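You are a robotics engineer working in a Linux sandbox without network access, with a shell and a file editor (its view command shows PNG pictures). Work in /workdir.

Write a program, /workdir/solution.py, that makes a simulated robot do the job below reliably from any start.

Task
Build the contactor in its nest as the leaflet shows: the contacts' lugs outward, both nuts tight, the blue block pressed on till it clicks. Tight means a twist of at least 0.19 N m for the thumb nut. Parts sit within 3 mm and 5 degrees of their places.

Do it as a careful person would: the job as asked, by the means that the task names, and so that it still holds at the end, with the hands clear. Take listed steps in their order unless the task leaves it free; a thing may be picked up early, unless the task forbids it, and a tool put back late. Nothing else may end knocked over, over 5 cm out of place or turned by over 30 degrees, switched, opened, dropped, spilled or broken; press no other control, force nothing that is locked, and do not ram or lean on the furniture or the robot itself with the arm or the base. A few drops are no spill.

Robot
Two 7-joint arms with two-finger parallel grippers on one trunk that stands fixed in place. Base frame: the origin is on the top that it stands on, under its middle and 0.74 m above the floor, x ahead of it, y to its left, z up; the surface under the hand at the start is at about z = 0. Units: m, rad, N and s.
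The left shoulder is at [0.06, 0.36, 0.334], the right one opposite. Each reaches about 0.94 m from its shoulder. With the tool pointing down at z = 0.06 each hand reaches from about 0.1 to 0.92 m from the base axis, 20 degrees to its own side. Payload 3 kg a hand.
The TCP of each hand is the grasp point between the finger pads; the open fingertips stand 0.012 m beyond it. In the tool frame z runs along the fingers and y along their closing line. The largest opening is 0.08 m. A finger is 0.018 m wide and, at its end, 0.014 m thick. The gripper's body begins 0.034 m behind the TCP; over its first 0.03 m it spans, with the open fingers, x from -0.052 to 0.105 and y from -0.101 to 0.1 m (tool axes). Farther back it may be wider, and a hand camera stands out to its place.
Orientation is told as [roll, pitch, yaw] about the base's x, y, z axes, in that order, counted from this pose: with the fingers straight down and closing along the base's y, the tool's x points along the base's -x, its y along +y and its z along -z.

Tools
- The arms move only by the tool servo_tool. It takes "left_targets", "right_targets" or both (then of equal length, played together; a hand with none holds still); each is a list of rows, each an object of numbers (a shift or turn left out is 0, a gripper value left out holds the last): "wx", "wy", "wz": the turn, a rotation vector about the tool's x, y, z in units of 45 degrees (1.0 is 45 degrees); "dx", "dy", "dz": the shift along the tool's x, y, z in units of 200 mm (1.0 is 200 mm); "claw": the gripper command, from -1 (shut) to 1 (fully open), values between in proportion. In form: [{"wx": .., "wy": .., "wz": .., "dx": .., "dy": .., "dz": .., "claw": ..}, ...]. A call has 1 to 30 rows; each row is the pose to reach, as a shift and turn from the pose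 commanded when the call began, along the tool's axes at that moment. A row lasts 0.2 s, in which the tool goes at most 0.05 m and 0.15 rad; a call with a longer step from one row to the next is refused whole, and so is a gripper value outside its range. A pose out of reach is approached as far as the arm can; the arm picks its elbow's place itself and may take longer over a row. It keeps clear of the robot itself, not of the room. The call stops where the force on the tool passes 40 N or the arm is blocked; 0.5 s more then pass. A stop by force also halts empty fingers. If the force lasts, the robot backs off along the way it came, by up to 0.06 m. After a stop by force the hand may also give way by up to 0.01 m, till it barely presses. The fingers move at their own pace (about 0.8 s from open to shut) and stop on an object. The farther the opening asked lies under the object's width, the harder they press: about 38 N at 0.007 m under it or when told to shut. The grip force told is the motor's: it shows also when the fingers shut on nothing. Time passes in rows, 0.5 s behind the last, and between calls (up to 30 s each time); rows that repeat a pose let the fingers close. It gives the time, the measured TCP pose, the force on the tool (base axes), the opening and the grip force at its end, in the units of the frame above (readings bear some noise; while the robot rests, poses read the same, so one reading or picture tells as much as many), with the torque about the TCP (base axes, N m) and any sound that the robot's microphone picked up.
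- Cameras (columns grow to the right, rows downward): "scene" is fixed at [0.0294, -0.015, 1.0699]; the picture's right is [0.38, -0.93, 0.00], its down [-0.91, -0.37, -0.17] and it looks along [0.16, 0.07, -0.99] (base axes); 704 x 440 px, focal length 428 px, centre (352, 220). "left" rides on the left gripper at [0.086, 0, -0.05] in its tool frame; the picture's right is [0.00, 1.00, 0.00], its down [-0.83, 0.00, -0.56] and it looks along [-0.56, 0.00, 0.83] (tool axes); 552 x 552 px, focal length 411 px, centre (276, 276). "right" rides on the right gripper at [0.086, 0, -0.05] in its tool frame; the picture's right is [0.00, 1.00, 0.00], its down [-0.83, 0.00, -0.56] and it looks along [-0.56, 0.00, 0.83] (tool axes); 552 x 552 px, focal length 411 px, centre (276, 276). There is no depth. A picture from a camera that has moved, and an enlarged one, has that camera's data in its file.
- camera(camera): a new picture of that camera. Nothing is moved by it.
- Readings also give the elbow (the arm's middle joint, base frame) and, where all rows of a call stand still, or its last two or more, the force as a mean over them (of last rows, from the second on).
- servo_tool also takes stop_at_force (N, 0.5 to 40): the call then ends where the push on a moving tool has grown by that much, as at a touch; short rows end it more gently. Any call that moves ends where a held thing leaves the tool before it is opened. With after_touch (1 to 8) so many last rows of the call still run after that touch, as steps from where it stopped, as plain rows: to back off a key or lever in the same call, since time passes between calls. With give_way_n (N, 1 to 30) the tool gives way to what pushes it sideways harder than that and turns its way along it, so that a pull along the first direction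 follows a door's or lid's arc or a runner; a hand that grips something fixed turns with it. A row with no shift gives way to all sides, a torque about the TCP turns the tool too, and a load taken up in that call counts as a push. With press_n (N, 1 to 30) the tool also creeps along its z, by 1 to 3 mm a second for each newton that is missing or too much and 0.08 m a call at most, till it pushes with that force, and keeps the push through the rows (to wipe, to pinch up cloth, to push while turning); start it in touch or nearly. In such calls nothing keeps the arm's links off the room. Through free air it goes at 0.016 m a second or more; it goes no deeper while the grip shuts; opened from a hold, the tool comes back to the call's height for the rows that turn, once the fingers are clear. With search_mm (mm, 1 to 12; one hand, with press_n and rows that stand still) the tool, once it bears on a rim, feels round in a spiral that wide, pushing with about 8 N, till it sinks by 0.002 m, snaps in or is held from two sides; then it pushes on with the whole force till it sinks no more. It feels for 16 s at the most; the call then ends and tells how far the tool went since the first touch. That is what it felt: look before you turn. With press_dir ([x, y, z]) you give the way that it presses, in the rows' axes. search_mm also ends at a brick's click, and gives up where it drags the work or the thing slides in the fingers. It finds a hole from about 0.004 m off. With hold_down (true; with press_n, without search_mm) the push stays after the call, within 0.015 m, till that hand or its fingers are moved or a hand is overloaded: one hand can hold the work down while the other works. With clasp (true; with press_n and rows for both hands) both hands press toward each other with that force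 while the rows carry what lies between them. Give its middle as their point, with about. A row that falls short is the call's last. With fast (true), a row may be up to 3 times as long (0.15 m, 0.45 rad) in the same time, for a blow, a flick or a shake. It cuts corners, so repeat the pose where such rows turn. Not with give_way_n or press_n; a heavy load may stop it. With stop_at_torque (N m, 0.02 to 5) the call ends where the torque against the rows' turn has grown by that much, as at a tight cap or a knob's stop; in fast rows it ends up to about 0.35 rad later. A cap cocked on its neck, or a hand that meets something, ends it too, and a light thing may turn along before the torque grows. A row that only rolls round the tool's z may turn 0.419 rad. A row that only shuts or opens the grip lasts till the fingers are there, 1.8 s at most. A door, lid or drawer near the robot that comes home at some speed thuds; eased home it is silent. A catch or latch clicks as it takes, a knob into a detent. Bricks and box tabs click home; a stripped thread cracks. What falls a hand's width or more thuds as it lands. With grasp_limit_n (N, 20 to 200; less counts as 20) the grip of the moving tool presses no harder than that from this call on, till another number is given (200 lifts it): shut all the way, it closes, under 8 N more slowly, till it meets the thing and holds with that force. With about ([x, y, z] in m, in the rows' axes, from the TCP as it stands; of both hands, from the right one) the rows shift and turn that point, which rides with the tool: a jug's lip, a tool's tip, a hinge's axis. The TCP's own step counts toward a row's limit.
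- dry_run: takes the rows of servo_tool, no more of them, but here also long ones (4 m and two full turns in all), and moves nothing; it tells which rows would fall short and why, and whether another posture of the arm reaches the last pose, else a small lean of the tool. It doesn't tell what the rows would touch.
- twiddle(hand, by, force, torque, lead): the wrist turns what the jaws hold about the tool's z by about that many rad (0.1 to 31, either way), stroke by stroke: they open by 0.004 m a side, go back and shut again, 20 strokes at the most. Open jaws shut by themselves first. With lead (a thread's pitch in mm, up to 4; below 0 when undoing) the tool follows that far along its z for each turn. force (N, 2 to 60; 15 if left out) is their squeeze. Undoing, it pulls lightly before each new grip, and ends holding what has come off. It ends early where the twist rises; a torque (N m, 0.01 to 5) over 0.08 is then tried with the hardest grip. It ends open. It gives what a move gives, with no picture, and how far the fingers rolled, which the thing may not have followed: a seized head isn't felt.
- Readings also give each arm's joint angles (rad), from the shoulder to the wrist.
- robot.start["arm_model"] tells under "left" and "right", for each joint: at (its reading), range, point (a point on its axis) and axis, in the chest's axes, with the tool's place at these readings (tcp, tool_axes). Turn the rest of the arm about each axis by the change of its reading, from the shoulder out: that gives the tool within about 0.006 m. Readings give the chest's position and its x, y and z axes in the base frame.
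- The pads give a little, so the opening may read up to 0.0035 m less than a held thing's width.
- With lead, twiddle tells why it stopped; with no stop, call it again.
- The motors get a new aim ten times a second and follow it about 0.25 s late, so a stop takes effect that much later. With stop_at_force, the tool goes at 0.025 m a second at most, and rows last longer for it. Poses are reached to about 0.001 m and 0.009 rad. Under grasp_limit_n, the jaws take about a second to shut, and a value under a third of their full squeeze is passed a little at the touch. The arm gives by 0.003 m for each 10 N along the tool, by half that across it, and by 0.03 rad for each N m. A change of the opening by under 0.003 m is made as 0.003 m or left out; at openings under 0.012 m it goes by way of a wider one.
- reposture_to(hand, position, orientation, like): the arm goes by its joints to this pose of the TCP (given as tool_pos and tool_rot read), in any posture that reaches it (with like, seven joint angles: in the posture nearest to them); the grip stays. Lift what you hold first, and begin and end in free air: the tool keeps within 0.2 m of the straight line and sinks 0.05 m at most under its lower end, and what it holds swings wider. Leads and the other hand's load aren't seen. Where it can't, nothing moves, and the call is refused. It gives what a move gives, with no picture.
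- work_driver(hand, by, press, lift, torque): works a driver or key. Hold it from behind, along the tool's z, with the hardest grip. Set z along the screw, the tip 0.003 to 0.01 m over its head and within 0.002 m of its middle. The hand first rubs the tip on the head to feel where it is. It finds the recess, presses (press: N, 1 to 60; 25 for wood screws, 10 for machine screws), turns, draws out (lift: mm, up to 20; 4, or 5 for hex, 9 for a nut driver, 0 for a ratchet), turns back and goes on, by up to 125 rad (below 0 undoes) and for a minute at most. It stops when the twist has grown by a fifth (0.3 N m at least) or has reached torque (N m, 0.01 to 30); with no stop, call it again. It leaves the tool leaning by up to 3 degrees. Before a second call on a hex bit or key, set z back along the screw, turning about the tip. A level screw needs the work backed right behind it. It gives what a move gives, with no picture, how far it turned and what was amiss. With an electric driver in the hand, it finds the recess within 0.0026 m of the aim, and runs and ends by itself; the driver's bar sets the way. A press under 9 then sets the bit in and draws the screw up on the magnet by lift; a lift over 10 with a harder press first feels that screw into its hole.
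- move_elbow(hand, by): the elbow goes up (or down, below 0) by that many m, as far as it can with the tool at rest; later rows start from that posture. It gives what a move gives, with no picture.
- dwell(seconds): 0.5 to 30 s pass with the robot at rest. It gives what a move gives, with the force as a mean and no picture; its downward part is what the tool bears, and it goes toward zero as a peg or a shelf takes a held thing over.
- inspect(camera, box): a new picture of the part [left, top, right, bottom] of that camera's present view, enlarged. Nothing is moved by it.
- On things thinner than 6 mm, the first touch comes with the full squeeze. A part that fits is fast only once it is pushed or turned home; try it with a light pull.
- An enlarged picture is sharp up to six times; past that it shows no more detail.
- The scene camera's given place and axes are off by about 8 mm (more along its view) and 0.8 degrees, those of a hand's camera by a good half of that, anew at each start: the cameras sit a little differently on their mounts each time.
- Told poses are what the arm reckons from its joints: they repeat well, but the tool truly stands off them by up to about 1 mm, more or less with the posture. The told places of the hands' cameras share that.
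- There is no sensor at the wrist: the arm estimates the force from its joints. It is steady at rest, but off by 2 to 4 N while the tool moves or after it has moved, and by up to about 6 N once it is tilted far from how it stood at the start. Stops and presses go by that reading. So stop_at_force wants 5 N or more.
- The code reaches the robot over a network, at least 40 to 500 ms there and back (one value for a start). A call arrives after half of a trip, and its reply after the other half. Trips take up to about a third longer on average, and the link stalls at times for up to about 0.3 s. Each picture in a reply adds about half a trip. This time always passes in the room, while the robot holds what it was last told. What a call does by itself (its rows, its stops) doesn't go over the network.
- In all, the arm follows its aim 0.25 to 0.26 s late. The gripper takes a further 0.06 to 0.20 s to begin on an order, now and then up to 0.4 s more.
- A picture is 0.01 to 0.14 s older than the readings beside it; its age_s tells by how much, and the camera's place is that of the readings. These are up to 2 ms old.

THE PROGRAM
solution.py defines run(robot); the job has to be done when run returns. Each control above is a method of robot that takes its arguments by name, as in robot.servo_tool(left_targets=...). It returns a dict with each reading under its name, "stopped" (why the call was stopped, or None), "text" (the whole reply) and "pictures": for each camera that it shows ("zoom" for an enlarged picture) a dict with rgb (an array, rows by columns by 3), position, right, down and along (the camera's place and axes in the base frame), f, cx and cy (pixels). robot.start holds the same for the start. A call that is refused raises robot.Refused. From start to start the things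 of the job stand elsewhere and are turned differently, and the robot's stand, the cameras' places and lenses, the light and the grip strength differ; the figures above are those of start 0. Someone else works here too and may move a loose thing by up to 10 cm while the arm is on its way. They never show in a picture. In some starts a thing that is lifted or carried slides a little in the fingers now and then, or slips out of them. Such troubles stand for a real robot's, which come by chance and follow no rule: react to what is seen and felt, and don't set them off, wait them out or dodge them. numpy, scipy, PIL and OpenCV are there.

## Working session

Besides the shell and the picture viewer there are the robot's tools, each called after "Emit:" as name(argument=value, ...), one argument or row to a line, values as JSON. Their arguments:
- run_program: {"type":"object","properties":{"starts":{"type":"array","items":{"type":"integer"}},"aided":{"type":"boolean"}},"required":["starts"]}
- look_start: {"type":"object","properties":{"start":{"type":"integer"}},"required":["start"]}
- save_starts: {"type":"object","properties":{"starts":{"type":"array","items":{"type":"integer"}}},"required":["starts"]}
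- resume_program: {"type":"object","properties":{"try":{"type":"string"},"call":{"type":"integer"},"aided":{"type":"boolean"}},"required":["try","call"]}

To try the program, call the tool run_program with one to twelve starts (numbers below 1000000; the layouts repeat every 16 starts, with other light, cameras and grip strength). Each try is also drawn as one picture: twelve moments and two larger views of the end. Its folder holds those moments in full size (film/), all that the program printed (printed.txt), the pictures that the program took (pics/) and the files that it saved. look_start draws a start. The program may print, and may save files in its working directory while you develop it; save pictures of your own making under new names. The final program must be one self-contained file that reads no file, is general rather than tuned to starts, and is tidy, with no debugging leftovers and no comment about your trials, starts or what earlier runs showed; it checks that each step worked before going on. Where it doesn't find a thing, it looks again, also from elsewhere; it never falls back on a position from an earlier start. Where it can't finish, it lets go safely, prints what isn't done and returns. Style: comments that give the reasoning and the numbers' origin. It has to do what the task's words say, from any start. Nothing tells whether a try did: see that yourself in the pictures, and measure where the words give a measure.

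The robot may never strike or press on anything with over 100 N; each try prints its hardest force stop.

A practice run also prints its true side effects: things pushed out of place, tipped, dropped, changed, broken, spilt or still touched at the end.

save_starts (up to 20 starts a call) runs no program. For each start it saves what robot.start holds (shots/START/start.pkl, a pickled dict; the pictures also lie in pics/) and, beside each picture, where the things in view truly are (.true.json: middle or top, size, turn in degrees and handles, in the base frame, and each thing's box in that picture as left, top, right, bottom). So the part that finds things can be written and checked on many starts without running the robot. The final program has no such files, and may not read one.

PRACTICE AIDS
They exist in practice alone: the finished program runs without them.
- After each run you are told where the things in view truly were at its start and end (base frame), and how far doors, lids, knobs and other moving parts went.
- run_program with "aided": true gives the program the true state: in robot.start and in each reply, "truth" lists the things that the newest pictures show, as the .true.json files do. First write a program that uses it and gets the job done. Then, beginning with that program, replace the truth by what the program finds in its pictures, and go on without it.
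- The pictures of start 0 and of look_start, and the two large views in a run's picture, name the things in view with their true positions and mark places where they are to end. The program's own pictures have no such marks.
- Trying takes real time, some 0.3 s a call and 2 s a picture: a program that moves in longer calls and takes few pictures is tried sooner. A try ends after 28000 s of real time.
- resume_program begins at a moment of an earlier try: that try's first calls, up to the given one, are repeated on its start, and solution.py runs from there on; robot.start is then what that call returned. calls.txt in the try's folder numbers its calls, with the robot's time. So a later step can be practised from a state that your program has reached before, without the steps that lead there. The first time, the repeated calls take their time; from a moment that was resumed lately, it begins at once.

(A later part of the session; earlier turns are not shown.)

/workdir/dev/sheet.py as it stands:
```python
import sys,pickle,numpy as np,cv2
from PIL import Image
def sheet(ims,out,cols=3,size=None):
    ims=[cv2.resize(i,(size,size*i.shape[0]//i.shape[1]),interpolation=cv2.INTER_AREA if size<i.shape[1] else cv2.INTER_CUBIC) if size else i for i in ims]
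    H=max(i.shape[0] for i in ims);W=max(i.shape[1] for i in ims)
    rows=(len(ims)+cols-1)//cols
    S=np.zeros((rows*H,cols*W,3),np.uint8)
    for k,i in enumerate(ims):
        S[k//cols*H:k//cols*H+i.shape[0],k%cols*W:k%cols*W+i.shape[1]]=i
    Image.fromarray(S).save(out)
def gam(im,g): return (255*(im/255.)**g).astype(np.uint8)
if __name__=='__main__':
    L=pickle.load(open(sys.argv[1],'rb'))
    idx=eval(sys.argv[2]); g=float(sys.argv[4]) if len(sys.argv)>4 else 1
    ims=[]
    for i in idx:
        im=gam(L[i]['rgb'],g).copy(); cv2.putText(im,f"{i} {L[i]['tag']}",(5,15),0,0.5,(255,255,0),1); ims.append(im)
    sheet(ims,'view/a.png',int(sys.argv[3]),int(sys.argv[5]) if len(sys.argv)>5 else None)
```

```bash
cd /workdir && cat src/70_plan* src/80_bench*
```

```text
# --------------------------------------------------------- seats and grips

# Each step of the leaflet: the part; what it is set on; how high over its seat it first meets a pin or
# wall, and how high it is clear of all near it (mm); and its seats in the frame (x, y, z in mm, and degrees).
Step = namedtuple("Step", "kind base entry clear seats")
STEPS = [
    Step("coil", "frame", 34, 48, [(0, 0, 12, 0)]),
    Step("spring", "frame", 6, 22, [(0, 0, 39.9, 0)]),
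    Step("carrier", "frame", 5, 68, [(0, 0, 54.5, 0)]),
    Step("rail", "frame", 8, 34, [(0, y, 66, 0) for y in (-30, 30)]),
    Step("contact", "rail", 12, 28, [(x, y, 75.9, yaw) for y, yaw in ((-30, 0), (30, 180)) for x in (-30, 0, 30)]),
    Step("bridge", "carrier", 11.5, 26, [(x, 0, 82.9, 0) for x in (-30, 0, 30)]),
    Step("chute", "frame", 44, 58, [(0, 0, 75.9, 0)]),
    Step("nut", "frame", 12, 26, [(x, 0, 107.8, 0) for x in (-58, 58)]),
    Step("block", "chute", 7, 24, [(0, 0, 107.8, 0)]),
]
STEP_OF = {step.kind: step for step in STEPS}
FASTENED = ("nut", "block")     # these take a twist or a push; the others sit by their weight

# Where a part is pinched: x and y on the part, the closing line's direction (degrees), the width
# there, and the heights of the fingertips and of the top of the pinched faces.  The first list
# leaves room for the fingers at the seat, the best first; the second is only good for fetching.
PINCHES = {
    "coil": ([(0, 0, 90, 42, 21, 28), (6, 0, 90, 42, 22, 28)], []),
    "spring": ([(0, 0, 90, 31.6, 4, 14)], []),
    "carrier": ([(0, 0, 90, 17.8, 16, 28)], [(0, 0, 0, 73.8, 16, 28), (30, 0, 90, 17.8, 16, 28), (30, 0, 0, 5, 31.5, 38)]),
    # Across its width a finger would land on the carrier, so a rail goes by its outer studs.
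    "rail": ([(0, 0, 0, 65, 15.5, 21)], [(x, 0, 90, 25.9, 3, 10) for x in (0, 30, 55)] + [(30, 0, 0, 5, 16, 21)]),
    # The lug is the only grip that leaves room for the neighbours; the tips stay over the stud.
    "contact": ([(0, -16.5, 90, 2.9, 12, 19)], [(0, -14, 0, 20.8, 2.5, 19)]),
    "bridge": ([(0, 0, 90, 45.8, 5, 11), (0, 0, 0, 15.8, 5.5, 11), (0, 13, 0, 15.8, 5.5, 11)], []),
    "chute": ([(0, 0, 90, 49.9, 22, 32)], [(55, 0, 90, 49.9, 15, 32), (0, 0, 0, 22, 34, 39)]),
    "nut": ([(0, 0, 90, 24.4, 6, 14)], []),
    "block": ([(0, 0, 90, 32, 12, 26), (0, 0, 0, 39.8, 12, 26)], []),
}
# Leans of the hand about its closing line; below 0 the camera goes up.  Steep ones reach in by an arm's foot.
LEANS = (0, -15, 15, -30, 27, -40, -48, -55, -60)
# How far a part may be let slide down its stud or post where the fingers cannot follow, in mm.
DROPS = {"coil": (0, 2), "contact": (1, 2.5), "bridge": (1, 2.5, 4.5, 6.5)}

# The most that a hand can lean either way with its fingertips near the mat.  A part that is turned
# through the 80 degrees between them is well past its tipping point, and falls the rest of the way.
TURN_OVER = {30: -50, -50: 30}

# T: the hand's pose in the part's frame.  leaves: the part's pose over a spot as it is let go there.
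# rest: how it then lies.
Grip = namedtuple("Grip", "T width opening cost leaves rest")
# target: the part's pose at the end.  drop: how far over its seat it is let go; None where it goes on the mat.
Plan = namedtuple("Plan", "arm part grip target drop", defaults=(None, None))


def symmetries(kind):
    return [flat(yaw=angle * DEG) for angle in range(0, 360, PERIODS[kind] or 20)]


def pinching(lean, tips):
    """A leaning hand with its pads' middle (8 mm past the TCP) over the origin, and its fingertips' height (mm).

    They are as low as asked, unless that would bring the palm within 4 mm of the mat.
    """
    axes = turn(y=lean * DEG)
    corner = 12 * axes[2, 2] + 9 * abs(axes[0, 2])
    height = max(tips + corner, 4 - (PALM @ axes[2]).min() / MM)
    return pose(np.array([8 * axes[0, 2], 0, height]) * MM, axes), height - corner


def jaws_for(width):
    """Under 12 mm the jaws would go by way of a wider opening anyway."""
    return min(WIDE, max(15, width + 10))


@lru_cache(None)
def upright_grips(kind, fetching):
    """All grips on an upright part; for fetching the hand may also lean, about its closing line."""
    seating, others = PINCHES[kind]
    found = {}
    for rank, (x, y, line, width, tips, top) in enumerate(seating + others * fetching):
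        for lean in LEANS if fetching else (0,):
            hand, lowest = pinching(lean, tips)
            for twin, side in itertools.product(symmetries(kind), BOTH) if lowest <= top - 5 else ():
                T = twin @ flat(x * MM, y * MM, 0, (line + 90 * side) * DEG) @ hand
                grip = Grip(T, width, jaws_for(width), 0.6 * rank + abs(lean) / 20, np.eye(4), 0)
                found[(np.round(T, 4) + 0.0).tobytes()] = grip
    return list(found.values())


@lru_cache(None)
def fallen_grips(kind, number):
    """Grips on a fallen part: those that can turn it back, and dearer ones that can only fetch it."""
    rest, found = rests(kind)[number], []
    twins = symmetries(kind) if abs(rest.T[2, 2]) > 0.95 else [np.eye(4)]
    for side, lean in itertools.product(BOTH, (*TURN_OVER, 0, -15, 15, -30)):
        heading = flat(*rest.point[:2] * MM, 0, np.arctan2(*rest.axis[1::-1]) + side * 90 * DEG)
        T = inv(rest.T) @ heading @ pinching(lean, max(2.5, rest.point[2] - 8))[0]
        cost, leaves, after = 6 + abs(lean) / 20, rest.T, number
        if lean in TURN_OVER and (TURN_OVER[lean] - lean) * (heading[:3, 1] @ rest.axis) < 0:
            hand = heading @ pinching(TURN_OVER[lean], 2.5)[0]
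            leaves = grounded(kind, (hand @ inv(T))[:3, :3])
            cost, leaves, after = 0, raised(leaves, max(0.0, (hand - leaves @ T)[2, 3])), rest.back
        found += [Grip(twin @ T, rest.width, jaws_for(rest.width), cost, leaves @ inv(twin), after) for twin in twins]
    return found


def grips(part, fetching=True):
    """Only an upright part can go straight to its seat."""
    if part.rest():
        return fallen_grips(part.kind, part.rest()) * fetching
    return upright_grips(part.kind, fetching)


def strain_cost(strain):
    """Near the limit it rises steeply, as a dry run is then likely to fail."""
    return 1.5 * strain ** 4 + 80 * max(0.0, strain - 0.93)


def picks(relief, arm, T, choice):
    """The grips that an arm has reach and room for on a part at T, each with its cost."""
    if not choice:
        return
    hands = np.array([T @ grip.T for grip in choice])
    strains = np.maximum(arm.strain(hands), arm.strain(raised(hands, 0.045)))
    for grip, hand, strain in zip(choice, hands, strains):
        tightness = relief.tightness(arm, hand, grip.opening) if strain <= 1 else None
        if tightness is not None:
            yield grip.cost + tightness + strain_cost(strain), grip


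def seatings(relief, arm, kind, grip, seat):
    """The ways to set a part that is held by this grip on a seat, each with its cost, pose and drop."""
    for twin in symmetries(kind):
        hand = seat @ twin @ grip.T
        strain = arm.strain([hand, raised(hand, 0.08)]).max()
        for drop in DROPS.get(kind, (0,)) if strain <= 1 else ():
            tightness = relief.tightness(arm, raised(hand, drop * MM), release(grip))
            if tightness is not None:
                yield tightness + 0.5 * drop + strain_cost(strain), seat @ twin, drop * MM
                break


def release(grip):
    return min(grip.opening, max(13, grip.width + 6))


def direct_plans(relief, arm, part, seats):
    """Plans that take a part straight to one of these seats, each with its cost."""
    for cost, grip in picks(relief, arm, part.T, grips(part, False)):
        for seat in seats:
            for more, target, drop in seatings(relief, arm, part.kind, grip, seat):
                spin = abs(wrap(yaw_of(target) - yaw_of(part.T)))
                yield cost + more + 0.2 * spin, Plan(arm, part, grip, target, drop)


def first(plans):
    return next((plan for plan in plans if plan), None)


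def cheapest(rated, count=None):
    return [plan for _, plan in sorted(rated, key=rating_of)[:count]]


def free_spots(relief, kind, near, shunned):
    """Poses on bare mat between the arms' feet, where the mat is sure to be: roomy and near ones first.

    shunned lists places to keep away from, each with its distance.
    """
    x, y = np.meshgrid(np.arange(0.12, 0.5, 0.02), np.arange(-0.32, 0.33, 0.02))
    spots = np.c_[x.ravel(), y.ravel()]
    for place, distance in shunned:
        spots = spots[norm(spots - place[:2], axis=1) > distance]
    cells = np.round((spots - relief.FIRST) / MM).astype(int)
    room = cv2.distanceTransform(np.uint8(relief.grown[0] == 0), cv2.DIST_L2, 3)[cells[:, 1], cells[:, 0]] * MM
    shape = SHAPES[kind]
    order = np.argsort(0.1 * norm(spots - near[:2], axis=1) - np.minimum(room, 0.05 + shape.high[0]))
    poses = (flat(*spots[i], 0, angle * DEG) for i in order[:120:4] for angle in range(0, 360, 30))
    return [T for T in poses if relief.under(carry(T, shape.points[::4]), 12).max() == 0]


# --------------------------------------------------- knowing what is where

DOWN = -34.28 * DEG         # the lean at which a hand's camera looks straight down
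# Where the camera goes to survey the mat: x, y and height.  The first four cover it;
# the rest see past the arms' feet, the post and the frame, and out to the arms' reach.
STATIONS = [(0.28, 0.45, 0.55), (0.28, 0.15, 0.55), (0.28, -0.15, 0.55), (0.28, -0.45, 0.55),
            (0.16, -0.1, 0.42), (0.45, -0.15, 0.5), (0.45, -0.6, 0.5), (0.16, -0.65, 0.5),
            (0.16, 0.1, 0.42), (0.45, 0.15, 0.5), (0.45, 0.6, 0.5), (0.16, 0.65, 0.5)]
CLOSER = [(x, y, 0.33) for y in span(4, 0.15) for x in (0.2, 0.42)]      # for what those have not shown


def viewpoint(point, yaw, distance, lean=0.0):
    """The hand's pose from which its camera looks at a point."""
    axes = turn(z=yaw) @ turn(y=lean)
    return pose(point - axes @ (CAMERA[:3, 3] + distance * CAMERA[:3, 2]), axes)


def round_about(point, yaw, distance):
    """Viewpoints of a point, beginning with those that are nearest to this heading and distance."""
    return (viewpoint(point, yaw + roll, distance + more, lean)
            for roll in (0, 0.7, -0.7, 1.5, -1.5) for more in (0, 0.07) for lean in (-15 * DEG, DOWN))


class Bench:
    """What stands where, and the ways of the arms among it."""

    def __init__(self, robot):
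        self.robot = robot
        self.arms = [Arm(robot, hand) for hand in ("left", "right")]
        self.frame = self.nest = self.leaflet = None
        self.loose, self.placed = [], []
        self.fallen = set()     # the kinds of which a part may lie another way up

    @property
    def assembly(self):
        return [self.frame, self.nest, *self.placed] if self.frame else []

    @property
    def fixed(self):
        return self.assembly + [self.leaflet] * bool(self.leaflet)

    def relief(self):
        return Relief(self.fixed + self.loose)

    def wanted(self):
        """How many of each kind have still to be built in."""
        return Counter({step.kind: len(step.seats) for step in STEPS}) - Counter(part.kind for part in self.placed)

    def missing(self):
        return self.wanted() - Counter(part.kind for part in self.loose)

    def travel(self, arm, goal, opening=None, load=None, relief=None):
        """Takes the hand to goal by a clear way, if there is one that the arm can follow."""
        self.clear_for(arm)
        way = (relief or self.relief()).route(arm, arm.aim, goal, load)
        if way is None or not arm.can(thinned(way)):
            return False
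        arm.move(way, opening)
        arm.aim = arm.told()        # the robot rounds each aim, and that would add up
        return True

    def look_from(self, arm, poses):
        """A view from the first of these poses that the hand has reach and ample room for, or None."""
        relief = self.relief()
        for T in poses:
            if arm.strain([T])[0] < 1 and relief.tightness(arm, T, WIDE) == 0 and self.travel(arm, T, WIDE, None, relief):
                return arm.look()
        return None

    def park(self, arm):
        if not arm.parked:
            way = self.relief().route(arm, arm.aim, arm.home)
            if way is not None and arm.can(thinned(way)):
                arm.move(way)
            else:       # going by its joints, the hand may sink 0.05 m; the leaflet is 0.27 m high
                arm.rise(max(0.0, 0.4 - arm.aim[2, 3]))
            arm.unwind()

    def clear_for(self, arm):
        for other in self.arms:
            if other is not arm:
                self.park(other)

    def survey(self, stations):
        for x, y, height in stations:
            arm = self.arms[int(y < 0)]
            if self.travel(arm, viewpoint((x, y, 0), np.pi, height, DOWN), WIDE):
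                yield arm.look_closely()

    def take_stock(self):
        """Finds the frame and the leaflet, gauges the cameras on the frame, and then finds the parts."""
        for arm in self.arms:
            arm.rise(max(0.0, 0.4 - arm.aim[2, 3]))
            arm.unwind()
        views, stands = [], []
        for view in self.survey(STATIONS):
            views.append(view)
            stands += find(view, ["stand"], [])
            self.leaflet = find_leaflet(views) if len(views) >= 4 else None
            if self.leaflet and max(stands, key=rating_of, default=(0,))[0] > 0.45:
                break
        else:
            raise Trouble("the frame or the leaflet is not to be seen")
        T = max(stands, key=rating_of)[1].T
        self.frame, self.nest = Thing("frame", T), Thing("nest", T)
        for arm in reversed(self.arms):
            self.gauge(arm)
        for view in views:
            view.T = view.told @ view.arm.mount
        self.leaflet = find_leaflet(views) or self.leaflet
        fit(views, {self.leaflet: spread(4, 4, 0, 0, 0, 1.5)}, reaches=(8, 6, 4, 3))
        self.merge(found for view in views for found in find(view, self.wanted(), self.fixed))
        self.search(self.wanted(), STATIONS[4:])

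    def gauge(self, arm):
        """Measures how the camera truly sits on the hand, from views of the frame from all round."""
        middle = carry(self.frame.T, (0, 0, 0.04))
        outward = np.r_[unit(middle[:2] - arm.shoulder[:2]), 0]
        inward = np.arctan2(-outward[1], -outward[0])
        for rolls in ((80, 10, -70, -150), (-120, -40, 40, 100)):
            views = [self.look_from(arm, (viewpoint(middle + shift * outward, inward + arm.side * roll * DEG, distance + more)
                                          for shift in (0, 0.05, 0.1) for more in (0, 0.06)))
                     for roll, distance in zip(rolls, (0.33, 0.26, 0.33, 0.26))]
            views, stand = list(filter(None, views)), Thing("stand", self.frame.T)
            mount, sureness = calibrated(views, stand)
            if sureness > 0.45:
                break
        else:
            raise Trouble(f"the {arm.hand} camera could not be gauged on the frame")
        arm.mount = arm.mount @ mount
        self.frame.T = self.nest.T = stand.T
        fit(views, {self.frame: spread(0.7, 0.7, 0, 0, 0, 0.7), self.nest: spread(0.7, 0.7, 0, 0, 0, 0.7)})

    def merge(self, finds):
        """Adds the best rated finds to the loose parts; a second find in the same place is the same part."""
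        for rating, part in sorted(finds, key=rating_of, reverse=True):
            middle = carry(part.T, part.shape.middle)
            near = any(other.shape.near(carry(inv(other.T), middle), 6 * MM) for other in self.loose)
            if not near and (rating > 0.6 or rating > 0.45 and part.kind in self.missing()):
                self.loose.append(part)

    def note(self, view, held=()):
        """Brings the loose parts up to date with a picture: forgets those that are gone, adds those that have come.

        Gives those that it shows to be still there.
        """
        around, sure, doubted = [*self.fixed, *held], [], []
        signs = evidence(view, around)
        for part in [part for part in self.loose if view.inside(view.project(part.corners())).all() and not part.perched()]:
            trial = Thing(part.kind, part.T)
            sureness = settle(view, trial, around + [other for other in self.loose if other is not part], 5)
            filled, _, colour = likeness(view, trial, signs)
            if filled > 0.75 and colour > 0.5 and sureness > 0.4:
                part.T = trial.T if MM * view.scale(part.T[:3, 3]) > 1.2 else part.T
                sure.append(part)
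            elif np.mean(signs[silhouette(view, [part]) > 0] == 0) < 0.15:      # not merely hidden
                self.loose.remove(part)
                doubted += [part] * bool(likeness(view, part, signs)[0] > 0.2)
        self.merge(find(view, self.wanted(), around + self.loose, self.fallen))
        # Where something still stands and nothing better was found, the old part is kept.
        self.merge((0.5, part) for part in doubted)
        return sure

    def reconsider(self, view, part):
        """Judges anew, from close by, which way up a part lies."""
        others = [*self.fixed, *(other for other in self.loose if other is not part)]
        for rating, thing in find(view, [part.kind], others, self.fallen):
            change = inv(part.T) @ thing.T
            turned = min(norm(untwist(change @ twin)[3:]) for twin in symmetries(part.kind)) > 15 * DEG
            if rating > 0.6 and turned and part.shape.near(carry(change, part.shape.middle), 6 * MM):
                part.T = thing.T

    def search(self, kinds, stations=STATIONS):
        """Looks over the mat till no part of these kinds is missing; says whether that came about."""
        looks = self.survey(stations)
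        while set(kinds) & set(self.missing()):
            view = next(looks, None)
            if view is None:
                return False
            self.note(view)
        return True

    def register(self, view, held=()):
        """Corrects a view by the assembly, so that it tells places on the frame truly; gives the assembly's support."""
        told, riders, landmarks = view.T, [*view.fingers, *held], self.assembly
        inside, everything = [inv(told) @ thing.T for thing in riders], [*landmarks, *held]
        # The arm stands off its told pose by a few millimetres, differently in each posture.
        play = spread(1.5, 1.5, 1.5, 0.12, 0.12, 0.12)

        def place(T):
            view.T = T
            for thing, relative in zip(riders, inside):
                thing.T = T @ relative

        def aligned(T):
            place(T)
            fit([view], dict.fromkeys(landmarks), held, (2.5, 1.8, 1.2, 0.9), play)
            marks = np.concatenate([borne_out(view, thing, everything) for thing in landmarks])
            return marks.sum() / max(len(marks), 100), view.T

        sureness, T = aligned(view.arm.slack @ told)
        if sureness < 0.65:
            place(told)
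            plainest = max(landmarks, key=lambda thing: len(view.visible(thing, everything)))
            poses = plainest.T @ lattice(span(5, 1.3), span(5, 1.3), span(1, 2), 0, 0, 0)
            sighting = best_fit(view, plainest, poses, play, [thing for thing in everything if thing is not plainest], 0.7)[1]
            sureness, T = max((sureness, T), aligned(plainest.T @ inv(sighting) @ told), key=rating_of)
        if sureness > 0.45:
            place(T)
            settled = {part: spread(0.3, 0.3, 0.2, 0.2, 0.2, 0.3) for part in self.placed}
            fit([view], {self.frame: None, self.nest: spread(0.3, 0.3, 0, 0, 0, 0.2), **settled}, held,
                (1.2, 0.9, 0.7, 0.5), play)
            view.arm.slack = view.T @ inv(told)
        place(view.arm.slack @ told)
        return sureness
```

```bash
cd /workdir && sed -n 1,290p src/90_job*
```

```text
# ---------------------------------------------------------------- planning

def hover(plan):
    """Where the hand waits over a part: the fingertips some 50 mm up, over any loose part."""
    hand = plan.part.T @ plan.grip.T
    return raised(hand, max(0.065, plan.part.top() + 0.025) - hand[2, 3])


def offer(plan):
    """Where the hand first holds a part over its target."""
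    return raised(plan.target @ plan.grip.T, (25 if plan.drop is None else STEP_OF[plan.part.kind].clear) * MM)


def set_downs(relief, plan, spots):
    """The plan, completed with each of these spots that it has room for; each with its cost and the spot's number."""
    yaw = yaw_of(plan.part.T @ plan.grip.T)
    for number, spot in enumerate(spots):
        target = spot @ plan.grip.leaves
        for cost, _ in picks(relief, plan.arm, target, [plan.grip]):
            yield cost + 0.3 * abs(wrap(yaw_of(target @ plan.grip.T) - yaw)), number, plan._replace(target=target, drop=None)


def load(kind, inside):
    return carry(inside, SHAPES[kind].points[::6])


class Planner(Bench):
    """Chooses which arm takes which part, how, and where to."""

    def __init__(self, robot):
        super().__init__(robot)
        self.failures = Counter()       # grips that went wrong, so that others are tried next
        self.shunned = []               # spots that turned out not to be bare

    def open_seats(self, step):
        seats = [self.frame.T @ flat(x * MM, y * MM, z * MM, yaw * DEG) for x, y, z, yaw in step.seats]
        taken = [part.seat[:3, 3] for part in self.placed if part.kind == step.kind]
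        return [seat for seat in seats if all(norm(seat[:3, 3] - place) > 0.01 for place in taken)]

    def relief_for(self, step, others=()):
        """The bench as it will be when a step begins."""
        built = [Thing(earlier.kind, seat) for earlier in STEPS[:STEPS.index(step)] for seat in self.open_seats(earlier)]
        return Relief([*self.fixed, *built, *others])

    def handicap(self, arm, grip):
        """Changing arms costs a little; a grip that has failed, more."""
        return 0.7 * arm.parked + 1.5 * self.failures[arm, grip.T.tobytes()]

    def reaches(self, arm, part, grip, relief):
        """Tries a grip on a part in a dry run."""
        self.clear_for(arm)
        there = relief.route(arm, arm.aim, hover(Plan(arm, part, grip)))
        return there and arm.can([*thinned(there), part.T @ grip.T])

    def workable(self, plan, relief):
        """Tries the whole of a plan in a dry run."""
        arm, grip = plan.arm, plan.grip
        self.clear_for(arm)
        there = relief.route(arm, arm.aim, hover(plan))
        over = there and relief.route(arm, hover(plan), offer(plan), load(plan.part.kind, inv(grip.T)))
        return over and arm.can([*thinned(there), plan.part.T @ grip.T, hover(plan), *thinned(over), plan.target @ grip.T])

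    def choose(self, rated, relief, count=30):
        """The cheapest plan that its arm can carry out."""
        plans = cheapest(((cost + self.handicap(plan.arm, plan.grip), plan) for cost, plan in rated), count)
        for arm in dict.fromkeys(plan.arm for plan in plans):
            for plan in plans:
                if plan.arm is arm and self.workable(plan, relief):
                    return plan
        return None

    def seating_plan(self, parts):
        """A plan that takes one of these parts straight to a seat."""
        relief, seats = self.relief(), self.open_seats(STEP_OF[parts[0].kind])
        return self.choose((pair for arm in self.arms for part in parts for pair in direct_plans(relief, arm, part, seats)),
                           relief)

    def fetch_plan(self, part, shunned=()):
        """A plan that sets a part down where it can be taken straight to its seat, or that turns a fallen one back."""
        step, relief = STEP_OF[part.kind], self.relief()
        rated = [(cost + self.handicap(arm, grip), (arm, grip)) for arm in self.arms
                 for cost, grip in picks(relief, arm, part.T, grips(part))]
        if not rated:
            return None
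        others = [other for other in self.loose if other is not part]
        without, later, seats = Relief(self.fixed + others), self.relief_for(step, others), self.open_seats(step)
        spots = free_spots(without, part.kind, part.T[:3, 3], [*self.shunned, *shunned])

        @lru_cache(None)
        def worth(number, rest):
            ahead = Thing(part.kind, spots[number] @ rests(part.kind)[rest].T)
            return min((cost for arm in self.arms for cost, _ in
                        (picks(without, arm, ahead.T, grips(ahead)) if rest else direct_plans(later, arm, ahead, seats))),
                       default=99)

        for arm, grip in cheapest(rated, 100):
            if self.reaches(arm, part, grip, relief):
                plans = ((cost + worth(number, grip.rest), plan)
                         for cost, number, plan in set_downs(without, Plan(arm, part, grip), spots))
                plan = self.choose(itertools.islice((pair for pair in plans if pair[0] < 99), 30), relief, 8)
                if plan:
                    return plan
        return None

    def unblocking_plan(self, part):
        """A plan that fetches away a neighbour which stands in the way of a good grip on a part."""
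        alone = Relief([*self.fixed, part])
        neighbours = {other: Relief([other]) for other in self.loose
                      if other is not part and norm(other.T[:2, 3] - part.T[:2, 3]) < 0.3}
        rated = []
        for arm in self.arms:
            for cost, grip in picks(alone, arm, part.T, grips(part)):
                blockers = [other for other, relief in neighbours.items()
                            if relief.tightness(arm, part.T @ grip.T, grip.opening) is None]
                rated += [(cost + len(blockers), (arm, grip, blockers))] * bool(blockers)
        # A leaning hand takes up to 0.25 m of room.
        return first(self.fetch_plan(other, [(part.T[:3, 3], 0.27)]) for arm, grip, blockers in cheapest(rated, 12)
                     if self.reaches(arm, part, grip, alone) for other in blockers)

    def hemmed_in(self, part):
        """Whether the growing contactor would take the room that a hand needs for this part."""
        step = STEP_OF[part.kind]
        if STEPS.index(step) <= 3 or norm(part.T[:2, 3] - self.frame.T[:2, 3]) > 0.22:
            return False
        later = self.relief_for(step, [part])
        return not any(any(picks(later, arm, part.T, grips(part, False))) for arm in self.arms)


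# ----------------------------------------------------------------- the job

class Job(Planner):
    def __init__(self, robot):
        super().__init__(robot)
        self.plan = None        # the plan being carried out
        self.inside = None      # its part's pose in the hand's frame, while it is held
        self.imprint = None     # how its edges showed when it was taken

    # -- taking and setting down

    def sight(self, view, part):
        """Brings a part's pose up to date; says whether the view showed enough to tell that, or that it is gone."""
        if part.perched():
            return self.register(view, [Thing(part.kind, part.T)]) > 0.3
        sure = part in self.note(view)
        if part in self.loose and part.kind in self.fallen:
            self.reconsider(view, part)
        return sure or part not in self.loose

    def stand_over(self, plan):
        if not self.travel(plan.arm, hover(plan), plan.grip.opening):
            raise Trouble(f"no clear way to the {plan.part.kind}")
        return plan.arm.look()

    def approach(self, plan):
        """Brings the open fingers round a part, after a look.  Gives False where it is not as the plan took it to be."""
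        arm, part, grip = plan.arm, plan.part, plan.grip
        planned = part.T

        def as_planned():
            return (part in self.loose and norm(untwist(inv(planned) @ part.T) / spread(8, 8, 8, 8, 8, 8)) < 1
                    and self.relief().tightness(arm, part.T @ grip.T, grip.opening) is not None)

        view = self.stand_over(plan)
        if not self.sight(view, part):      # a leaning hand has a long part half out of its view
            wider = self.look_from(arm, round_about(carry(part.T, part.shape.middle), yaw_of(arm.aim), 0.24))
            if wider:
                self.sight(wider, part)
                view = self.stand_over(plan) if as_planned() else wider
        for last in (False, False, True):
            if not as_planned():
                return False
            hand = part.T @ grip.T
            goal = arm.corrected(arm.seen(view), hand)
            sideways = norm(goal[:2, 3] - arm.aim[:2, 3])
            arm.move([raised(goal, max(0.0, part.top() + 0.018 - hand[2, 3]))])
            if sideways < 3 * MM or last:
                break
            view = arm.look()
            self.sight(view, part)
        if arm.feel(goal, 4 * MM):
            if arm.aim[2, 3] - goal[2, 3] > 2 * MM:
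                raise Trouble(f"the fingers met something over the {part.kind}")
            arm.rise(2 * MM)        # tips that bear on something would drag as they shut
        return True

    def grasp(self, plan):
        """Shuts the fingers, measures how the part lies in them, and lifts it."""
        arm, grip, kind = plan.arm, plan.grip, plan.part.kind
        if arm.grip(0) or abs(arm.opening - grip.width + 1) > 4 or arm.opening < 1:
            raise Trouble(f"the fingers closed to {arm.opening:.1f} mm on the {kind}, not to {grip.width}")
        # The pads have squared the part up, and it still lies on the mat: the best time to measure it.
        view = arm.look()
        if plan.part.perched():
            self.register(view, [Thing(kind, plan.part.T)])
        hand = arm.seen(view)
        ground = flat(*hand[:2, 3], 0, yaw_of(hand))
        planned = plan.part.T @ grip.T
        part = Thing(kind, ground @ inv(flat(*planned[:2, 3], 0, yaw_of(planned))) @ plan.part.T)
        poses = ground @ lattice(span(6, 1), span(2, 1), 0, 0, 0, 0) @ inv(ground) @ part.T
        sureness, part.T = best_fit(view, part, poses, part.freedom(1.5, 0.25, 2), self.assembly, 0.6)
        if sureness < 0.4:
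            raise Trouble(f"the {kind} is not to be seen in the fingers")
        self.inside, self.imprint = inv(hand) @ part.T, imprint_of(view, part, self.assembly)
        self.loose.remove(plan.part)
        arm.rise(0.04, 0.015)

    def gripping(self):
        return self.inside is not None and self.plan.arm.opening > max(1.0, self.plan.grip.width - 5)

    def held(self, view):
        """Measures how the part lies in the fingers now; gives it as a thing in that view."""
        hand, others = view.arm.seen(view), self.assembly
        part = Thing(self.plan.part.kind, hand @ self.inside, self.imprint)
        if not self.gripping():
            raise Trouble(f"the {part.kind} has slipped out of the fingers")
        if self.imprint is not None and len(view.visible(part, others)) > 0.4 * len(view.visible(part, ())):
            if follow(view, part, others) < 0.35:
                self.imprint = None
                raise Trouble(f"the {part.kind} has turned in the fingers")
            self.inside = inv(hand) @ part.T
        return part

    def bring(self, plan):
        if not self.travel(plan.arm, offer(plan), load=load(plan.part.kind, self.inside)):
            raise Trouble(f"no clear way with the {plan.part.kind}")

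    def let_go(self, plan):
        plan.arm.grip(release(plan.grip))
        self.inside = None
        plan.arm.rise(max(0.02, offer(plan)[2, 3] + 0.015 - plan.arm.aim[2, 3]), 0.015)

    def set_down(self, plan):
        """Sets the held part down on the mat, by touch."""
        arm, grip, relief = plan.arm, plan.grip, self.relief()
        self.bring(plan)
        view = arm.look()
        part = self.held(view)
        self.note(view, [part])
        landed = Thing(part.kind, plan.target @ inv(grip.leaves) @ rests(part.kind)[grip.rest].T)
        unknown = evidence(view, [*self.fixed, *self.loose, part])[silhouette(view, [landed]) > 0] > 0
        if self.relief().under(carry(landed.T, part.shape.points), 4).max() > 0 or unknown.sum() > 0.1 * unknown.size:
            self.shunned.append((landed.T[:3, 3], 0.07))
            raise Trouble(f"the spot for the {part.kind} is not bare")
        hand = plan.target @ inv(self.inside)
        if relief.tightness(arm, hand, release(grip)) is None:      # no room to make up for a slide in the fingers
            hand = plan.target @ grip.T
        goal = arm.corrected(arm.seen(view), hand)
        arm.feel(raised(goal, 6 * MM), 4 * MM) or arm.feel(raised(goal, -1.5 * MM))
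        self.let_go(plan)
        self.loose.append(landed)
        self.note(arm.look())

    # -- building in

    def base_of(self, plan):
        """The part that bears the plan's seat; None where the frame does."""
        bases = [part for part in self.placed if part.kind == STEP_OF[plan.part.kind].base]
        return min(bases, key=lambda part: norm(part.T[:3, 3] - plan.target[:3, 3]), default=None)

    def seat_of(self, plan):
        base = self.base_of(plan)
        return flat(*base.T[:3, 3], yaw_of(base.T)) @ inv(base.seat) @ plan.target if base else plan.target

    def compare(self, plan):
        """Looks; gives the view, the hand's pose, and the pose that would seat its part."""
        view = plan.arm.look()
        if self.register(view, [Thing(plan.part.kind, plan.arm.seen(view) @ self.inside)]) < 0.3:
            raise Trouble("the frame is not to be seen where it stood")
        self.held(view)
        if tilt_of(self.inside) > 10 * DEG:     # the fingers would no longer fit in beside the seat
            raise Trouble(f"the {plan.part.kind} hangs askew in the fingers")
        return view, plan.arm.seen(view), self.seat_of(plan) @ inv(self.inside)

    def line_up(self, plan, heights, shift):
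        """Comes down over the seat by stages, correcting at each; gives the aim that will seat the part."""
        arm = plan.arm
        for height in heights:
            _, now, wanted = self.compare(plan)
            wanted = wanted @ flat(x=shift)
            goal = arm.corrected(now, wanted)
            off, askew = norm((wanted @ self.inside - now @ self.inside)[:2, 3]), norm(untwist(inv(now) @ wanted)[3:])
            if now[2, 3] - wanted[2, 3] < heights[-1] + 1.5 * MM and off < 0.75 * MM and askew < 0.7 * DEG:
                break
            across = [raised(goal, arm.aim[2, 3] - goal[2, 3])] * bool(off > 2 * MM)
            arm.move([*across, raised(goal, height)], stride=0.01, stop_at_force=2 * TOUCH)
        return goal

    def lower(self, plan, goal):
        """Goes down toward the seat by touch; gives how far the part is then seen to be over it."""
        step = STEP_OF[plan.part.kind]
```

```bash
cd /workdir && sed -n 290,540p src/90_job*; cat dev/wrap.py dev/h.py dev/st.py dev/ed.py
```

```text
        step = STEP_OF[plan.part.kind]
        # The carrier rocks on its spring too lightly to be felt.  So a bridge first goes
        # just past its post's tip, and only goes on if the carrier is seen to have stayed put.
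        rocks = step.base == "carrier"
        for height in [(step.entry - 4) * MM] * rocks + [plan.drop or -1 * MM]:
            stopped = plan.arm.feel(raised(goal, height))
            view, now, wanted = self.compare(plan)
            if rocks and support(view, self.base_of(plan), [*self.assembly, Thing(step.kind, now @ self.inside)]) < 0.45:
                return step.entry * MM
            if stopped:
                break
        return (now @ self.inside - wanted @ self.inside)[2, 3]

    def insert(self, plan):
        """Brings the held part onto its seat, till it is there by touch and by sight."""
        arm, step = plan.arm, STEP_OF[plan.part.kind]
        over = (step.entry + 2.5) * MM
        # A nut rests on the first turn of the thread, 4.5 mm up; the block on its catch, 1 mm up.
        enough = {"nut": 7, "block": 2.5}.get(step.kind, 1.5) * MM + plan.drop
        # The camera is least sure along its own view, so later tries are shifted that way.
        for attempt, shift in enumerate((0, 0, 1, -1)):
            goal = self.line_up(plan, [over + 5 * MM] * (attempt == 0) + [over] * 4, shift * MM)
            left = self.lower(plan, goal)
            if left < enough:
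                return
            arm.rise(goal[2, 3] + over - arm.aim[2, 3], 5 * MM)
        raise Trouble(f"the {step.kind} stops {left / MM:.0f} mm over its seat")

    def sitting(self, plan, view, heights):
        """For a part that was let go at its seat: its support and pose at each of these heights (mm)."""
        kind = plan.part.kind
        self.register(view, [Thing(kind, self.seat_of(plan))])
        # Its pin or walls leave a part about 0.6 mm of play.
        freedom, found = spread(0.6, 0.6, 0.3, 0.7, 0.7, 2 * bool(PERIODS[kind])), []
        for height in heights:
            part = Thing(kind, raised(self.seat_of(plan), height * MM))
            poses = part.T @ lattice(span(1, 0.8), span(1, 0.8), 0, 0, 0, 0)
            found.append(best_fit(view, part, poses, freedom, self.assembly, 0.5, 3))
        return found

    def centre_on_nut(self, plan):
        """Sets the open fingers level with the nut again, and round its axis; gives its height over the seat."""
        arm = plan.arm
        for _ in range(3):
            view = arm.look()
            sureness, T = max(self.sitting(plan, view, range(7)), key=rating_of)
            if sureness > 0.5:
                hand = arm.seen(view)
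                arm.move([arm.corrected(hand, flat(*T[:2, 3], T[2, 3] + plan.grip.T[2, 3], yaw_of(hand)))])
                return T[2, 3] - plan.target[2, 3]
            # The wrist turns toward the middle of its range, for a look from another side.
            arm.move([arm.aim @ flat(yaw=-0.7 * arm.side * np.sign(arm.wrists(arm.aim[None])[1][0]))])
        raise Trouble("a nut is not to be seen on its stud")

    def run_down(self, plan):
        """Runs the nut down its stud with a light twist."""
        arm, off_centre, self.inside = plan.arm, abs(self.inside[0, 3]), None
        if off_centre > 1.5 * MM:
            arm.grip(plan.grip.opening)
            self.centre_on_nut(plan)
        for _ in range(10):     # the thread takes 35 rad, and a call ends after some 15
            bound = arm.screw(31, 0.08, 15)
            down = self.centre_on_nut(plan) < 2 * MM
            if bound and down:
                return
            if bound:           # it has caught askew
                arm.screw(-4, 0.3, 60)
        raise Trouble("a nut does not run down its stud")

    def tighten(self, plan):
        """Twists with the hardest grip till the wrist has twice felt well over the 0.19 N m asked."""
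        felt = 0
        # The pads slip near 0.4 N m; a weak grip may have to do with less than 0.3.
        for torque in (0.3, 0.3, 0.3, 0.3, 0.26, 0.26, 0.26, 0.23, 0.23, 0.23):
            felt += plan.arm.screw(2, torque, 60)
            if felt == 2:
                return
            self.centre_on_nut(plan)
        raise Trouble("a nut does not get tight")

    def fasten(self, plan):
        try:
            self.run_down(plan)
            self.tighten(plan)
        except Trouble as trouble:      # a nut that is on its thread cannot be lifted off for a new start
            raise DeadEnd(trouble) from None

    def press(self, plan):
        for force in (20, 30, None):
            if any(word in sound for sound in plan.arm.sounds for word in ("snap", "click")):
                return
            if force:
                plan.arm.push(force)
        raise Trouble("the block does not click")

    def check(self, plan, done):
        """Books a part that has left the fingers, if it is seen to sit and nothing else is to be done to it.

        One that hangs higher on its pin, or is not fastened, is loose again.
        """
        arm, kind, perched = plan.arm, plan.part.kind, []
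        view = arm.look()
        for roll in (0.6, -1.2, 2, None):
            (sureness, T), *higher = found = self.sitting(plan, view, (0, 3.5, 6, 9, 12))
            perched.append(max(higher if done else found, key=rating_of))
            # The spring's bright wire shows its edges poorly.
            if done and sureness > max(0.45 if kind == "spring" else 0.55, perched[-1][0] - 0.05):
                part = Thing(kind, T)
                part.seat = plan.target
                self.placed.append(part)
                return True
            if roll:
                view = self.look_from(arm, round_about(plan.target[:3, 3], yaw_of(arm.aim) + roll, 0.18)) or arm.look()
        sureness, T = max(perched, key=rating_of)
        self.loose += [Thing(kind, T)] * (sureness > 0.55)
        return False

    def build_in(self, plan):
        kind = plan.part.kind
        self.bring(plan)
        plan.arm.sounds.clear()
        self.insert(plan)
        if kind == "nut":
            self.fasten(plan)
        if kind == "block":
            self.press(plan)
        self.let_go(plan)
        if not self.check(plan, True):
            raise (DeadEnd if kind in FASTENED else Trouble)(f"the {kind} is not to be seen sitting in its place")

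    # -- the order of work

    def carry_out(self, plan):
        self.plan = plan
        if self.approach(plan):
            self.grasp(plan)
            (self.set_down if plan.drop is None else self.build_in)(plan)
        else:
            self.failures[plan.arm, plan.grip.T.tobytes()] += 0.3
        self.plan = None

    def put_back(self):
        """Sets the held part down on the nearest free spot."""
        arm, kind, relief = self.plan.arm, self.plan.part.kind, self.relief()
        spots = free_spots(relief, kind, arm.aim[:3, 3], self.shunned)
        for plan in cheapest((cost, plan) for cost, _, plan in itertools.islice(set_downs(relief, self.plan, spots), 60)):
            way = relief.route(arm, arm.aim, offer(plan), load(kind, self.inside))
            if way and arm.can([*thinned(way), plan.target @ plan.grip.T]):
                return self.set_down(plan)
        raise Trouble(f"there is no spot to set the {kind} down")

    def back_off(self):
        """Takes the hand up clear after a setback; fingers that hold nothing open first."""
        arm = self.plan.arm
        if not self.gripping():
            self.inside = None
            arm.grip(max(arm.opening, release(self.plan.grip)))
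        over_frame = norm(arm.aim[:2, 3] - self.frame.T[:2, 3]) < 0.1
        arm.rise(max(0.0, (0.17 if over_frame else 0.07) - arm.aim[2, 3]), 0.01)

    def recover(self):
        """Frees the hand after a setback, and finds the part again."""
        plan, arm = self.plan, self.plan.arm
        self.failures[arm, plan.grip.T.tobytes()] += 1
        over_seat = self.inside is not None and plan.drop is not None and norm((arm.aim - offer(plan))[:2, 3]) < 0.03
        self.back_off()
        if self.gripping():
            self.put_back()
        elif not (over_seat and self.check(plan, plan.part.kind not in FASTENED)):
            self.fallen.add(plan.part.kind)
            self.loose = [part for part in self.loose if part is not plan.part or part.perched()]
            self.note(arm.look())
            self.search([plan.part.kind], [(max(arm.aim[0, 3], 0.16), arm.aim[1, 3], 0.35), *STATIONS])
        self.plan = None

    def next_plan(self, step):
        """The next thing to do toward a step: to build a part in, to fetch one nearer, or to make room."""
        for arm in self.arms:
            if abs(arm.read("joint angles")[2]) > 1.3:      # the elbow has drifted aside
                self.park(arm)
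        if not self.placed:
            plan = first(self.fetch_plan(part) for part in self.loose if self.hemmed_in(part))
            if plan:
                return plan
        if not any(part.kind == step.kind for part in self.loose):
            self.fallen.add(step.kind)
            self.search([step.kind], STATIONS + CLOSER)
        parts = [part for part in self.loose if part.kind == step.kind]
        if not parts:
            raise DeadEnd(f"no further {step.kind} is to be seen")
        parts = [part for part in parts if part.perched()] or parts
        plan = self.seating_plan(parts) or first(map(self.fetch_plan, parts)) or first(map(self.unblocking_plan, parts))
        if not plan:
            raise Trouble(f"no {step.kind} can be taken from where it lies")
        return plan

    def add_part(self, step):
        """Works till one more part of this step sits."""
        count, setbacks = len(self.placed), 0
        for _ in range(40):
            try:
                self.recover() if self.plan else self.carry_out(self.next_plan(step))
            except DeadEnd:
                raise
            except Trouble as trouble:
                print("Setback:", trouble)
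                setbacks += 1
            if len(self.placed) > count:
                return
            if setbacks > 7:
                break
        raise Trouble(f"no further {step.kind} could be built in")

    def work(self):
        if not self.frame:
            self.take_stock()
        for step in STEPS:
            while self.open_seats(step):
                self.add_part(step)

    def withdraw(self):
        """Leaves nothing in the fingers, and takes both hands clear."""
        if self.plan:
            with suppress(Trouble):
                self.back_off()
                if self.gripping():
                    self.put_back()
        if self.gripping():     # it found no free spot: the part is lowered till it rests, where the hand is
            with suppress(Trouble):
                self.plan.arm.feel(raised(self.plan.arm.aim, -self.plan.arm.aim[2, 3]), 5 * MM)
                self.plan.arm.grip(release(self.plan.grip))
        for arm in self.arms:
            with suppress(Trouble):
                self.park(arm)


def run(robot):
    job = Job(robot)
    try:
        job.work()
        print("The contactor is built.")
    except Trouble as trouble:
        print(f"Not finished: {trouble}.  Not built in:", ", ".join(f"{n} x {kind}" for kind, n in job.wanted().items()))
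    job.withdraw()


# ======================= DEV WRAPPER (not part of the final program) =======================
import pickle, time, traceback, os, sys
DEV = dict(resume=None, stop=None)
class Proxy:
    def __init__(s, r): s._r = r; s.n = 0; s.start = r.start; s.Refused = r.Refused; s.pics = 2
    def __getattr__(s, k):
        f = getattr(s._r, k)
        def g(**kw):
            s.n += 1
            r = f(**kw)
            if k in ('camera', 'inspect'): s.pics += 1
            if r.get('stopped'): LOG(f'   [{k} stopped: {r["stopped"][:400 if "limit" in r["stopped"] else 90]}]')
            for key in r:
                if 'sound' in key.lower() or 'hear' in key.lower(): LOG('   [sound]', key, r[key])
            if k == 'servo_tool' and 'out of reach' in r['text']: LOG('   [reach]', [l for l in r['text'].splitlines() if 'out of reach' in l][0][40:200])
            if k == 'dry_run':
                bad = [v for kk, v in r.items() if 'fall short' in kk]
                if bad: LOG('   [dry]', str(bad[0])[:95])
            return r
        return g
P = None; _log = None; REC = []
def LOG(*a):
    _log.write(f'{P.n:4d} ' + ' '.join(str(x) for x in a) + '\n'); _log.flush()
_print = print
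def print(*a):
    _print(*a); LOG('>>', *a)
def f6(T): return ' '.join(f'{v:.1f}' for v in untwist(T) / spread(1, 1, 1, 1, 1, 1))
def p3(T): return f'({T[0,3]*1e3:.0f},{T[1,3]*1e3:.0f},{T[2,3]*1e3:.0f}) {yaw_of(T)/DEG:.0f}d' + (f' tilt {tilt_of(T)/DEG:.0f}' if tilt_of(T) > 0.03 else '')
def hook(cls, name, after=None, before=None):
    f = getattr(cls, name)
    def g(self, *a, **k):
        if before: before(self, *a, **k)
        r = f(self, *a, **k)
        if after: after(self, r, *a, **k)
        return r
    setattr(cls, name, g)
def rec(job, view, extra=(), tag=''):
    REC.append(dict(call=view.call, pic=view.pic, hand=view.arm.hand, T=view.T, tag=tag, opening=view.arm.opening, fingers=view.fingers[0].T,
                    things=[(t.kind, t.T) for t in [*extra, *job.fixed, *job.loose]], n=len(extra)))
def _v(arm, view, *a): view.call = P.n; view.pic = P.pics
hook(Arm, 'view', _v)
hook(Bench, 'gauge', lambda j, r, arm: LOG('gauge', arm.hand, f6(arm.mount), 'frame', f6(j.frame.T), 'nest', f6(inv(j.frame.T) @ j.nest.T)))
hook(Bench, 'take_stock', lambda j, r: LOG('stock', 'leaflet', p3(j.leaflet.T), 'missing', dict(j.missing()), len(j.loose), [(t.kind, p3(t.T)) for t in j.loose]))
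def _n0(j, view, *a): j._before = list(j.loose)
def _n1(j, r, view, *a):
    for t in j._before:
        if t not in j.loose: LOG('   gone', t.kind, p3(t.T), 'pic', view.pic)
    for t in j.loose:
        if t not in j._before: LOG('   new', t.kind, p3(t.T), 'rest', t.rest(), 'pic', view.pic)
    rec(j, view, tag='note')
hook(Bench, 'note', _n1, _n0)
_imp = imprint_of
def imprint_of(view, part, others):
    LOG('   took', f6(inv(view.arm.seen(view)) @ part.T @ JOB.plan.grip.T), 'z %.1f sup %.2f open %.1f pic %d' % (part.T[2, 3] * 1e3, support(view, part, others), view.arm.opening, view.pic)); rec(JOB, view, [part], 'held')
    return _imp(view, part, others)
def _held(j, part, view):
    LOG('   held', f6(j.inside @ j.plan.grip.T), 'sup %.2f open %.1f pic %d' % (support(view, part, j.assembly), view.arm.opening, view.pic)); rec(j, view, [part], 'held')
hook(Job, 'held', _held)
hook(Bench, 'register', lambda j, r, view, held=(): (rec(j, view, held, 'reg'), setattr(j, '_sup', r), r < 0.6 and LOG('   poor reg %.2f pic %d' % (r, view.pic))))
hook(Job, 'compare', lambda j, r, plan: LOG('      off', f6(inv(r[2] @ j.inside) @ r[1] @ j.inside), 'frame sup %.2f' % j._sup, 'F', plan.arm.read('wrist_force')))
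hook(Job, 'approach', before=lambda j, p: LOG('PICK', p.part.kind, p.arm.hand, p3(p.part.T), 'w', p.grip.width, 'hand', p3(p.part.T @ p.grip.T), '->',
     p3(inv(j.frame.T) @ p.target) if p.drop is not None else 'MAT ' + p3(p.target), 'drop', p.drop, 'rest', p.part.rest(), p.grip.rest))
def checkpoint(j, *a):
    if j.plan: return
    state = dict(arms=[{k: v for k, v in a.__dict__.items() if k != 'robot'} for a in j.arms], 
                 **{k: [{kk: vv for kk, vv in t.__dict__.items() if kk != 'shape'} for t in (getattr(j, k) if k in ('loose', 'placed') else [getattr(j, k)])] for k in ('frame', 'nest', 'leaflet', 'loose', 'placed')})
    for a in state['arms']: a['reply'] = {k: v for k, v in a['reply'].items() if k != 'pictures'}
    os.makedirs('state', exist_ok=True); pickle.dump(state, open(f'state/{P.n}.pkl', 'wb')); LOG('checkpoint', 'cpu %.0f' % time.process_time())
    if DEV['stop'] and DEV['stop'](j): raise SystemExit
hook(Job, 'next_plan', before=checkpoint)
def _sits(j, r, plan, view, heights):
    T = max(r, key=rating_of)[1] if len(heights) > 5 else r[0][1]
    LOG('   SITS', plan.part.kind, f6(inv(plan.target) @ T), 'sup', *('%.2f' % s for s, _ in r), 'pic', view.pic); rec(j, view, [Thing(plan.part.kind, T)], 'sits')
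_cal = calibrated
def calibrated(views, stand):
    r = _cal(views, stand); LOG('   calibrated', len(views), *('%.2f' % support(v, stand) for v in views)); return r
hook(Job, 'sight', lambda j, r, view, part: r or LOG('   not sighted', part.kind, 'pic', view.pic))
hook(Job, 'sitting', _sits)
hook(Job, 'lower', lambda j, r, plan, goal: LOG('   left %.1f' % (r * 1e3)))
hook(Arm, 'servo', lambda a, r, poses, *k, **kw: (r == 'it fell short' or not r and a.miss(a.aim) > 3.5 and not kw.get('press_n')) and LOG('   short', f6(inv(poses[-1]) @ a.told()), 'at', p3(a.told()), a.read('joint angles')))
hook(Job, 'recover', before=lambda j: LOG('RECOVER at', p3(j.plan.arm.aim), 'gripping', j.gripping()))
hook(Bench, 'reconsider', lambda j, r, view, part: LOG('   reconsider', part.kind, 'rest', part.rest(), 'pic', view.pic))
hook(Arm, 'screw', lambda a, r, *k: LOG('   screw', k, r, a.reply.get('fingers rolled'), 'z %.1f' % (a.aim[2, 3] * 1e3)))
def restore(j, state):
    for a, d in zip(j.arms, state['arms']): a.__dict__.update(d)
    def thing(d):
        t = Thing(d['kind'], d['T']); t.__dict__.update(d); return t
    for k in ('frame', 'nest', 'leaflet'): setattr(j, k, thing(state[k][0]))
    for k in ('loose', 'placed'): setattr(j, k, [thing(d) for d in state[k]])
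def run(robot):
    global P, _log, JOB
    P = Proxy(robot); _log = open('dev.log', 'w'); t0 = time.time()
    if DEV['resume']:
        P.start = pickle.load(open('/workdir/shots/0/start.pkl', 'rb'))
    job = JOB = Job(P)
    if DEV['resume']: restore(job, pickle.load(open(DEV['resume'], 'rb')))
    try:
        try: job.work(); print('BUILT')
        except Trouble as t: print('NOT FINISHED', t)
        job.withdraw()
    except SystemExit: pass
    except Exception: print(''.join(l for l in traceback.format_exc().splitlines(True)[-14:] if '~~' not in l and 'f(self' not in l and ', in g' not in l))
    pickle.dump(REC, open('rec.pkl', 'wb')); LOG('END real %.0f cpu %.0f' % (time.time() - t0, time.process_time()))
# dev helper: loads the current sources
import glob,sys,pickle,json,time,os
sys.path.insert(0,'/workdir/dev')
for _f in sorted(glob.glob('/workdir/src/*.py')): exec(compile(open(_f).read(),_f,'exec'))
from sheet import sheet,gam
from PIL import Image
np.set_printoptions(precision=3,suppress=True,linewidth=200)
def loadpic(path):
    p=json.load(open(path[:-4]+'.json')); p['rgb']=np.array(Image.open(path).convert('RGB')); return p
def draw(view,things,others=(),im=None,k=1,col=(255,0,255)):
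    if im is None: im=cv2.resize(gam(view.rgb,0.7),None,fx=k,fy=k,interpolation=cv2.INTER_CUBIC)
    for t in things:
        keep=view.visible(t,[*things,*others])
        if len(keep):
            px=view.measure(t,keep,1)[1]
            for p in ((px+0.5)*k-0.5).round().astype(int):
                if 0<=p[0]<im.shape[1] and 0<=p[1]<im.shape[0]: im[p[1],p[0]]=col
    return im
def pp(T): 
    return f"({T[0,3]*1e3:.1f},{T[1,3]*1e3:.1f},{T[2,3]*1e3:.1f}) yaw {yaw_of(T)/DEG:.1f} tilt {tilt_of(T)/DEG:.1f}"
def recview(run,r):
    fs=sorted(glob.glob(f'{run}/pics/*.png'),key=lambda f:int(os.path.basename(f).split('_')[0]))
    v=View(loadpic(fs[r['pic']-(0 if glob.glob(f'{run}/pics/000_scene.png') else 2)])); v.T=r['T']
    v.fingers=[Thing('fingers',r['fingers'],None,finger_shape(round(r['opening'])))]; return v
def f6(T): return ' '.join(f'{v:.1f}' for v in untwist(T) / spread(1, 1, 1, 1, 1, 1))
# loads a checkpoint into a Job without a robot
exec(open('/workdir/dev/h.py').read())
class Fake:
    class Refused(Exception): pass
    start=pickle.load(open('/workdir/shots/0/start.pkl','rb'))
def state(run,call):
    j=Job(Fake()); s=pickle.load(open(f'/workdir/runs/{run}/state/{call}.pkl','rb'))
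    for a,d in zip(j.arms,s['arms']): a.__dict__.update(d)
    def thing(d):
        t=Thing(d['kind'],d['T']); t.__dict__.update(d); return t
    for k in ('frame','nest','leaflet'): setattr(j,k,thing(s[k][0]))
    for k in ('loose','placed'): setattr(j,k,[thing(d) for d in s[k]])
    return j
import glob
def sub(old,new,count=1):
    hits=[f for f in sorted(glob.glob('/workdir/src/*.py'))+['/workdir/dev/wrap.py'] if old in open(f).read()]
    assert len(hits)==1,(len(hits),old[:80])
    s=open(hits[0]).read(); assert count==0 or s.count(old)==count,(s.count(old),old[:80])
    open(hits[0],'w').write(s.replace(old,new))
def block(start,end,new):
    "replaces from start up to (not including) end"
    hits=[f for f in sorted(glob.glob('/workdir/src/*.py'))+['/workdir/dev/wrap.py'] if start in open(f).read()]
    assert len(hits)==1,(len(hits),start)
    s=open(hits[0]).read(); assert s.count(start)==1,start; i=s.index(start); j=s.index(end,i+len(start)) if end else len(s)
    open(hits[0],'w').write(s[:i]+new+s[j:])
```

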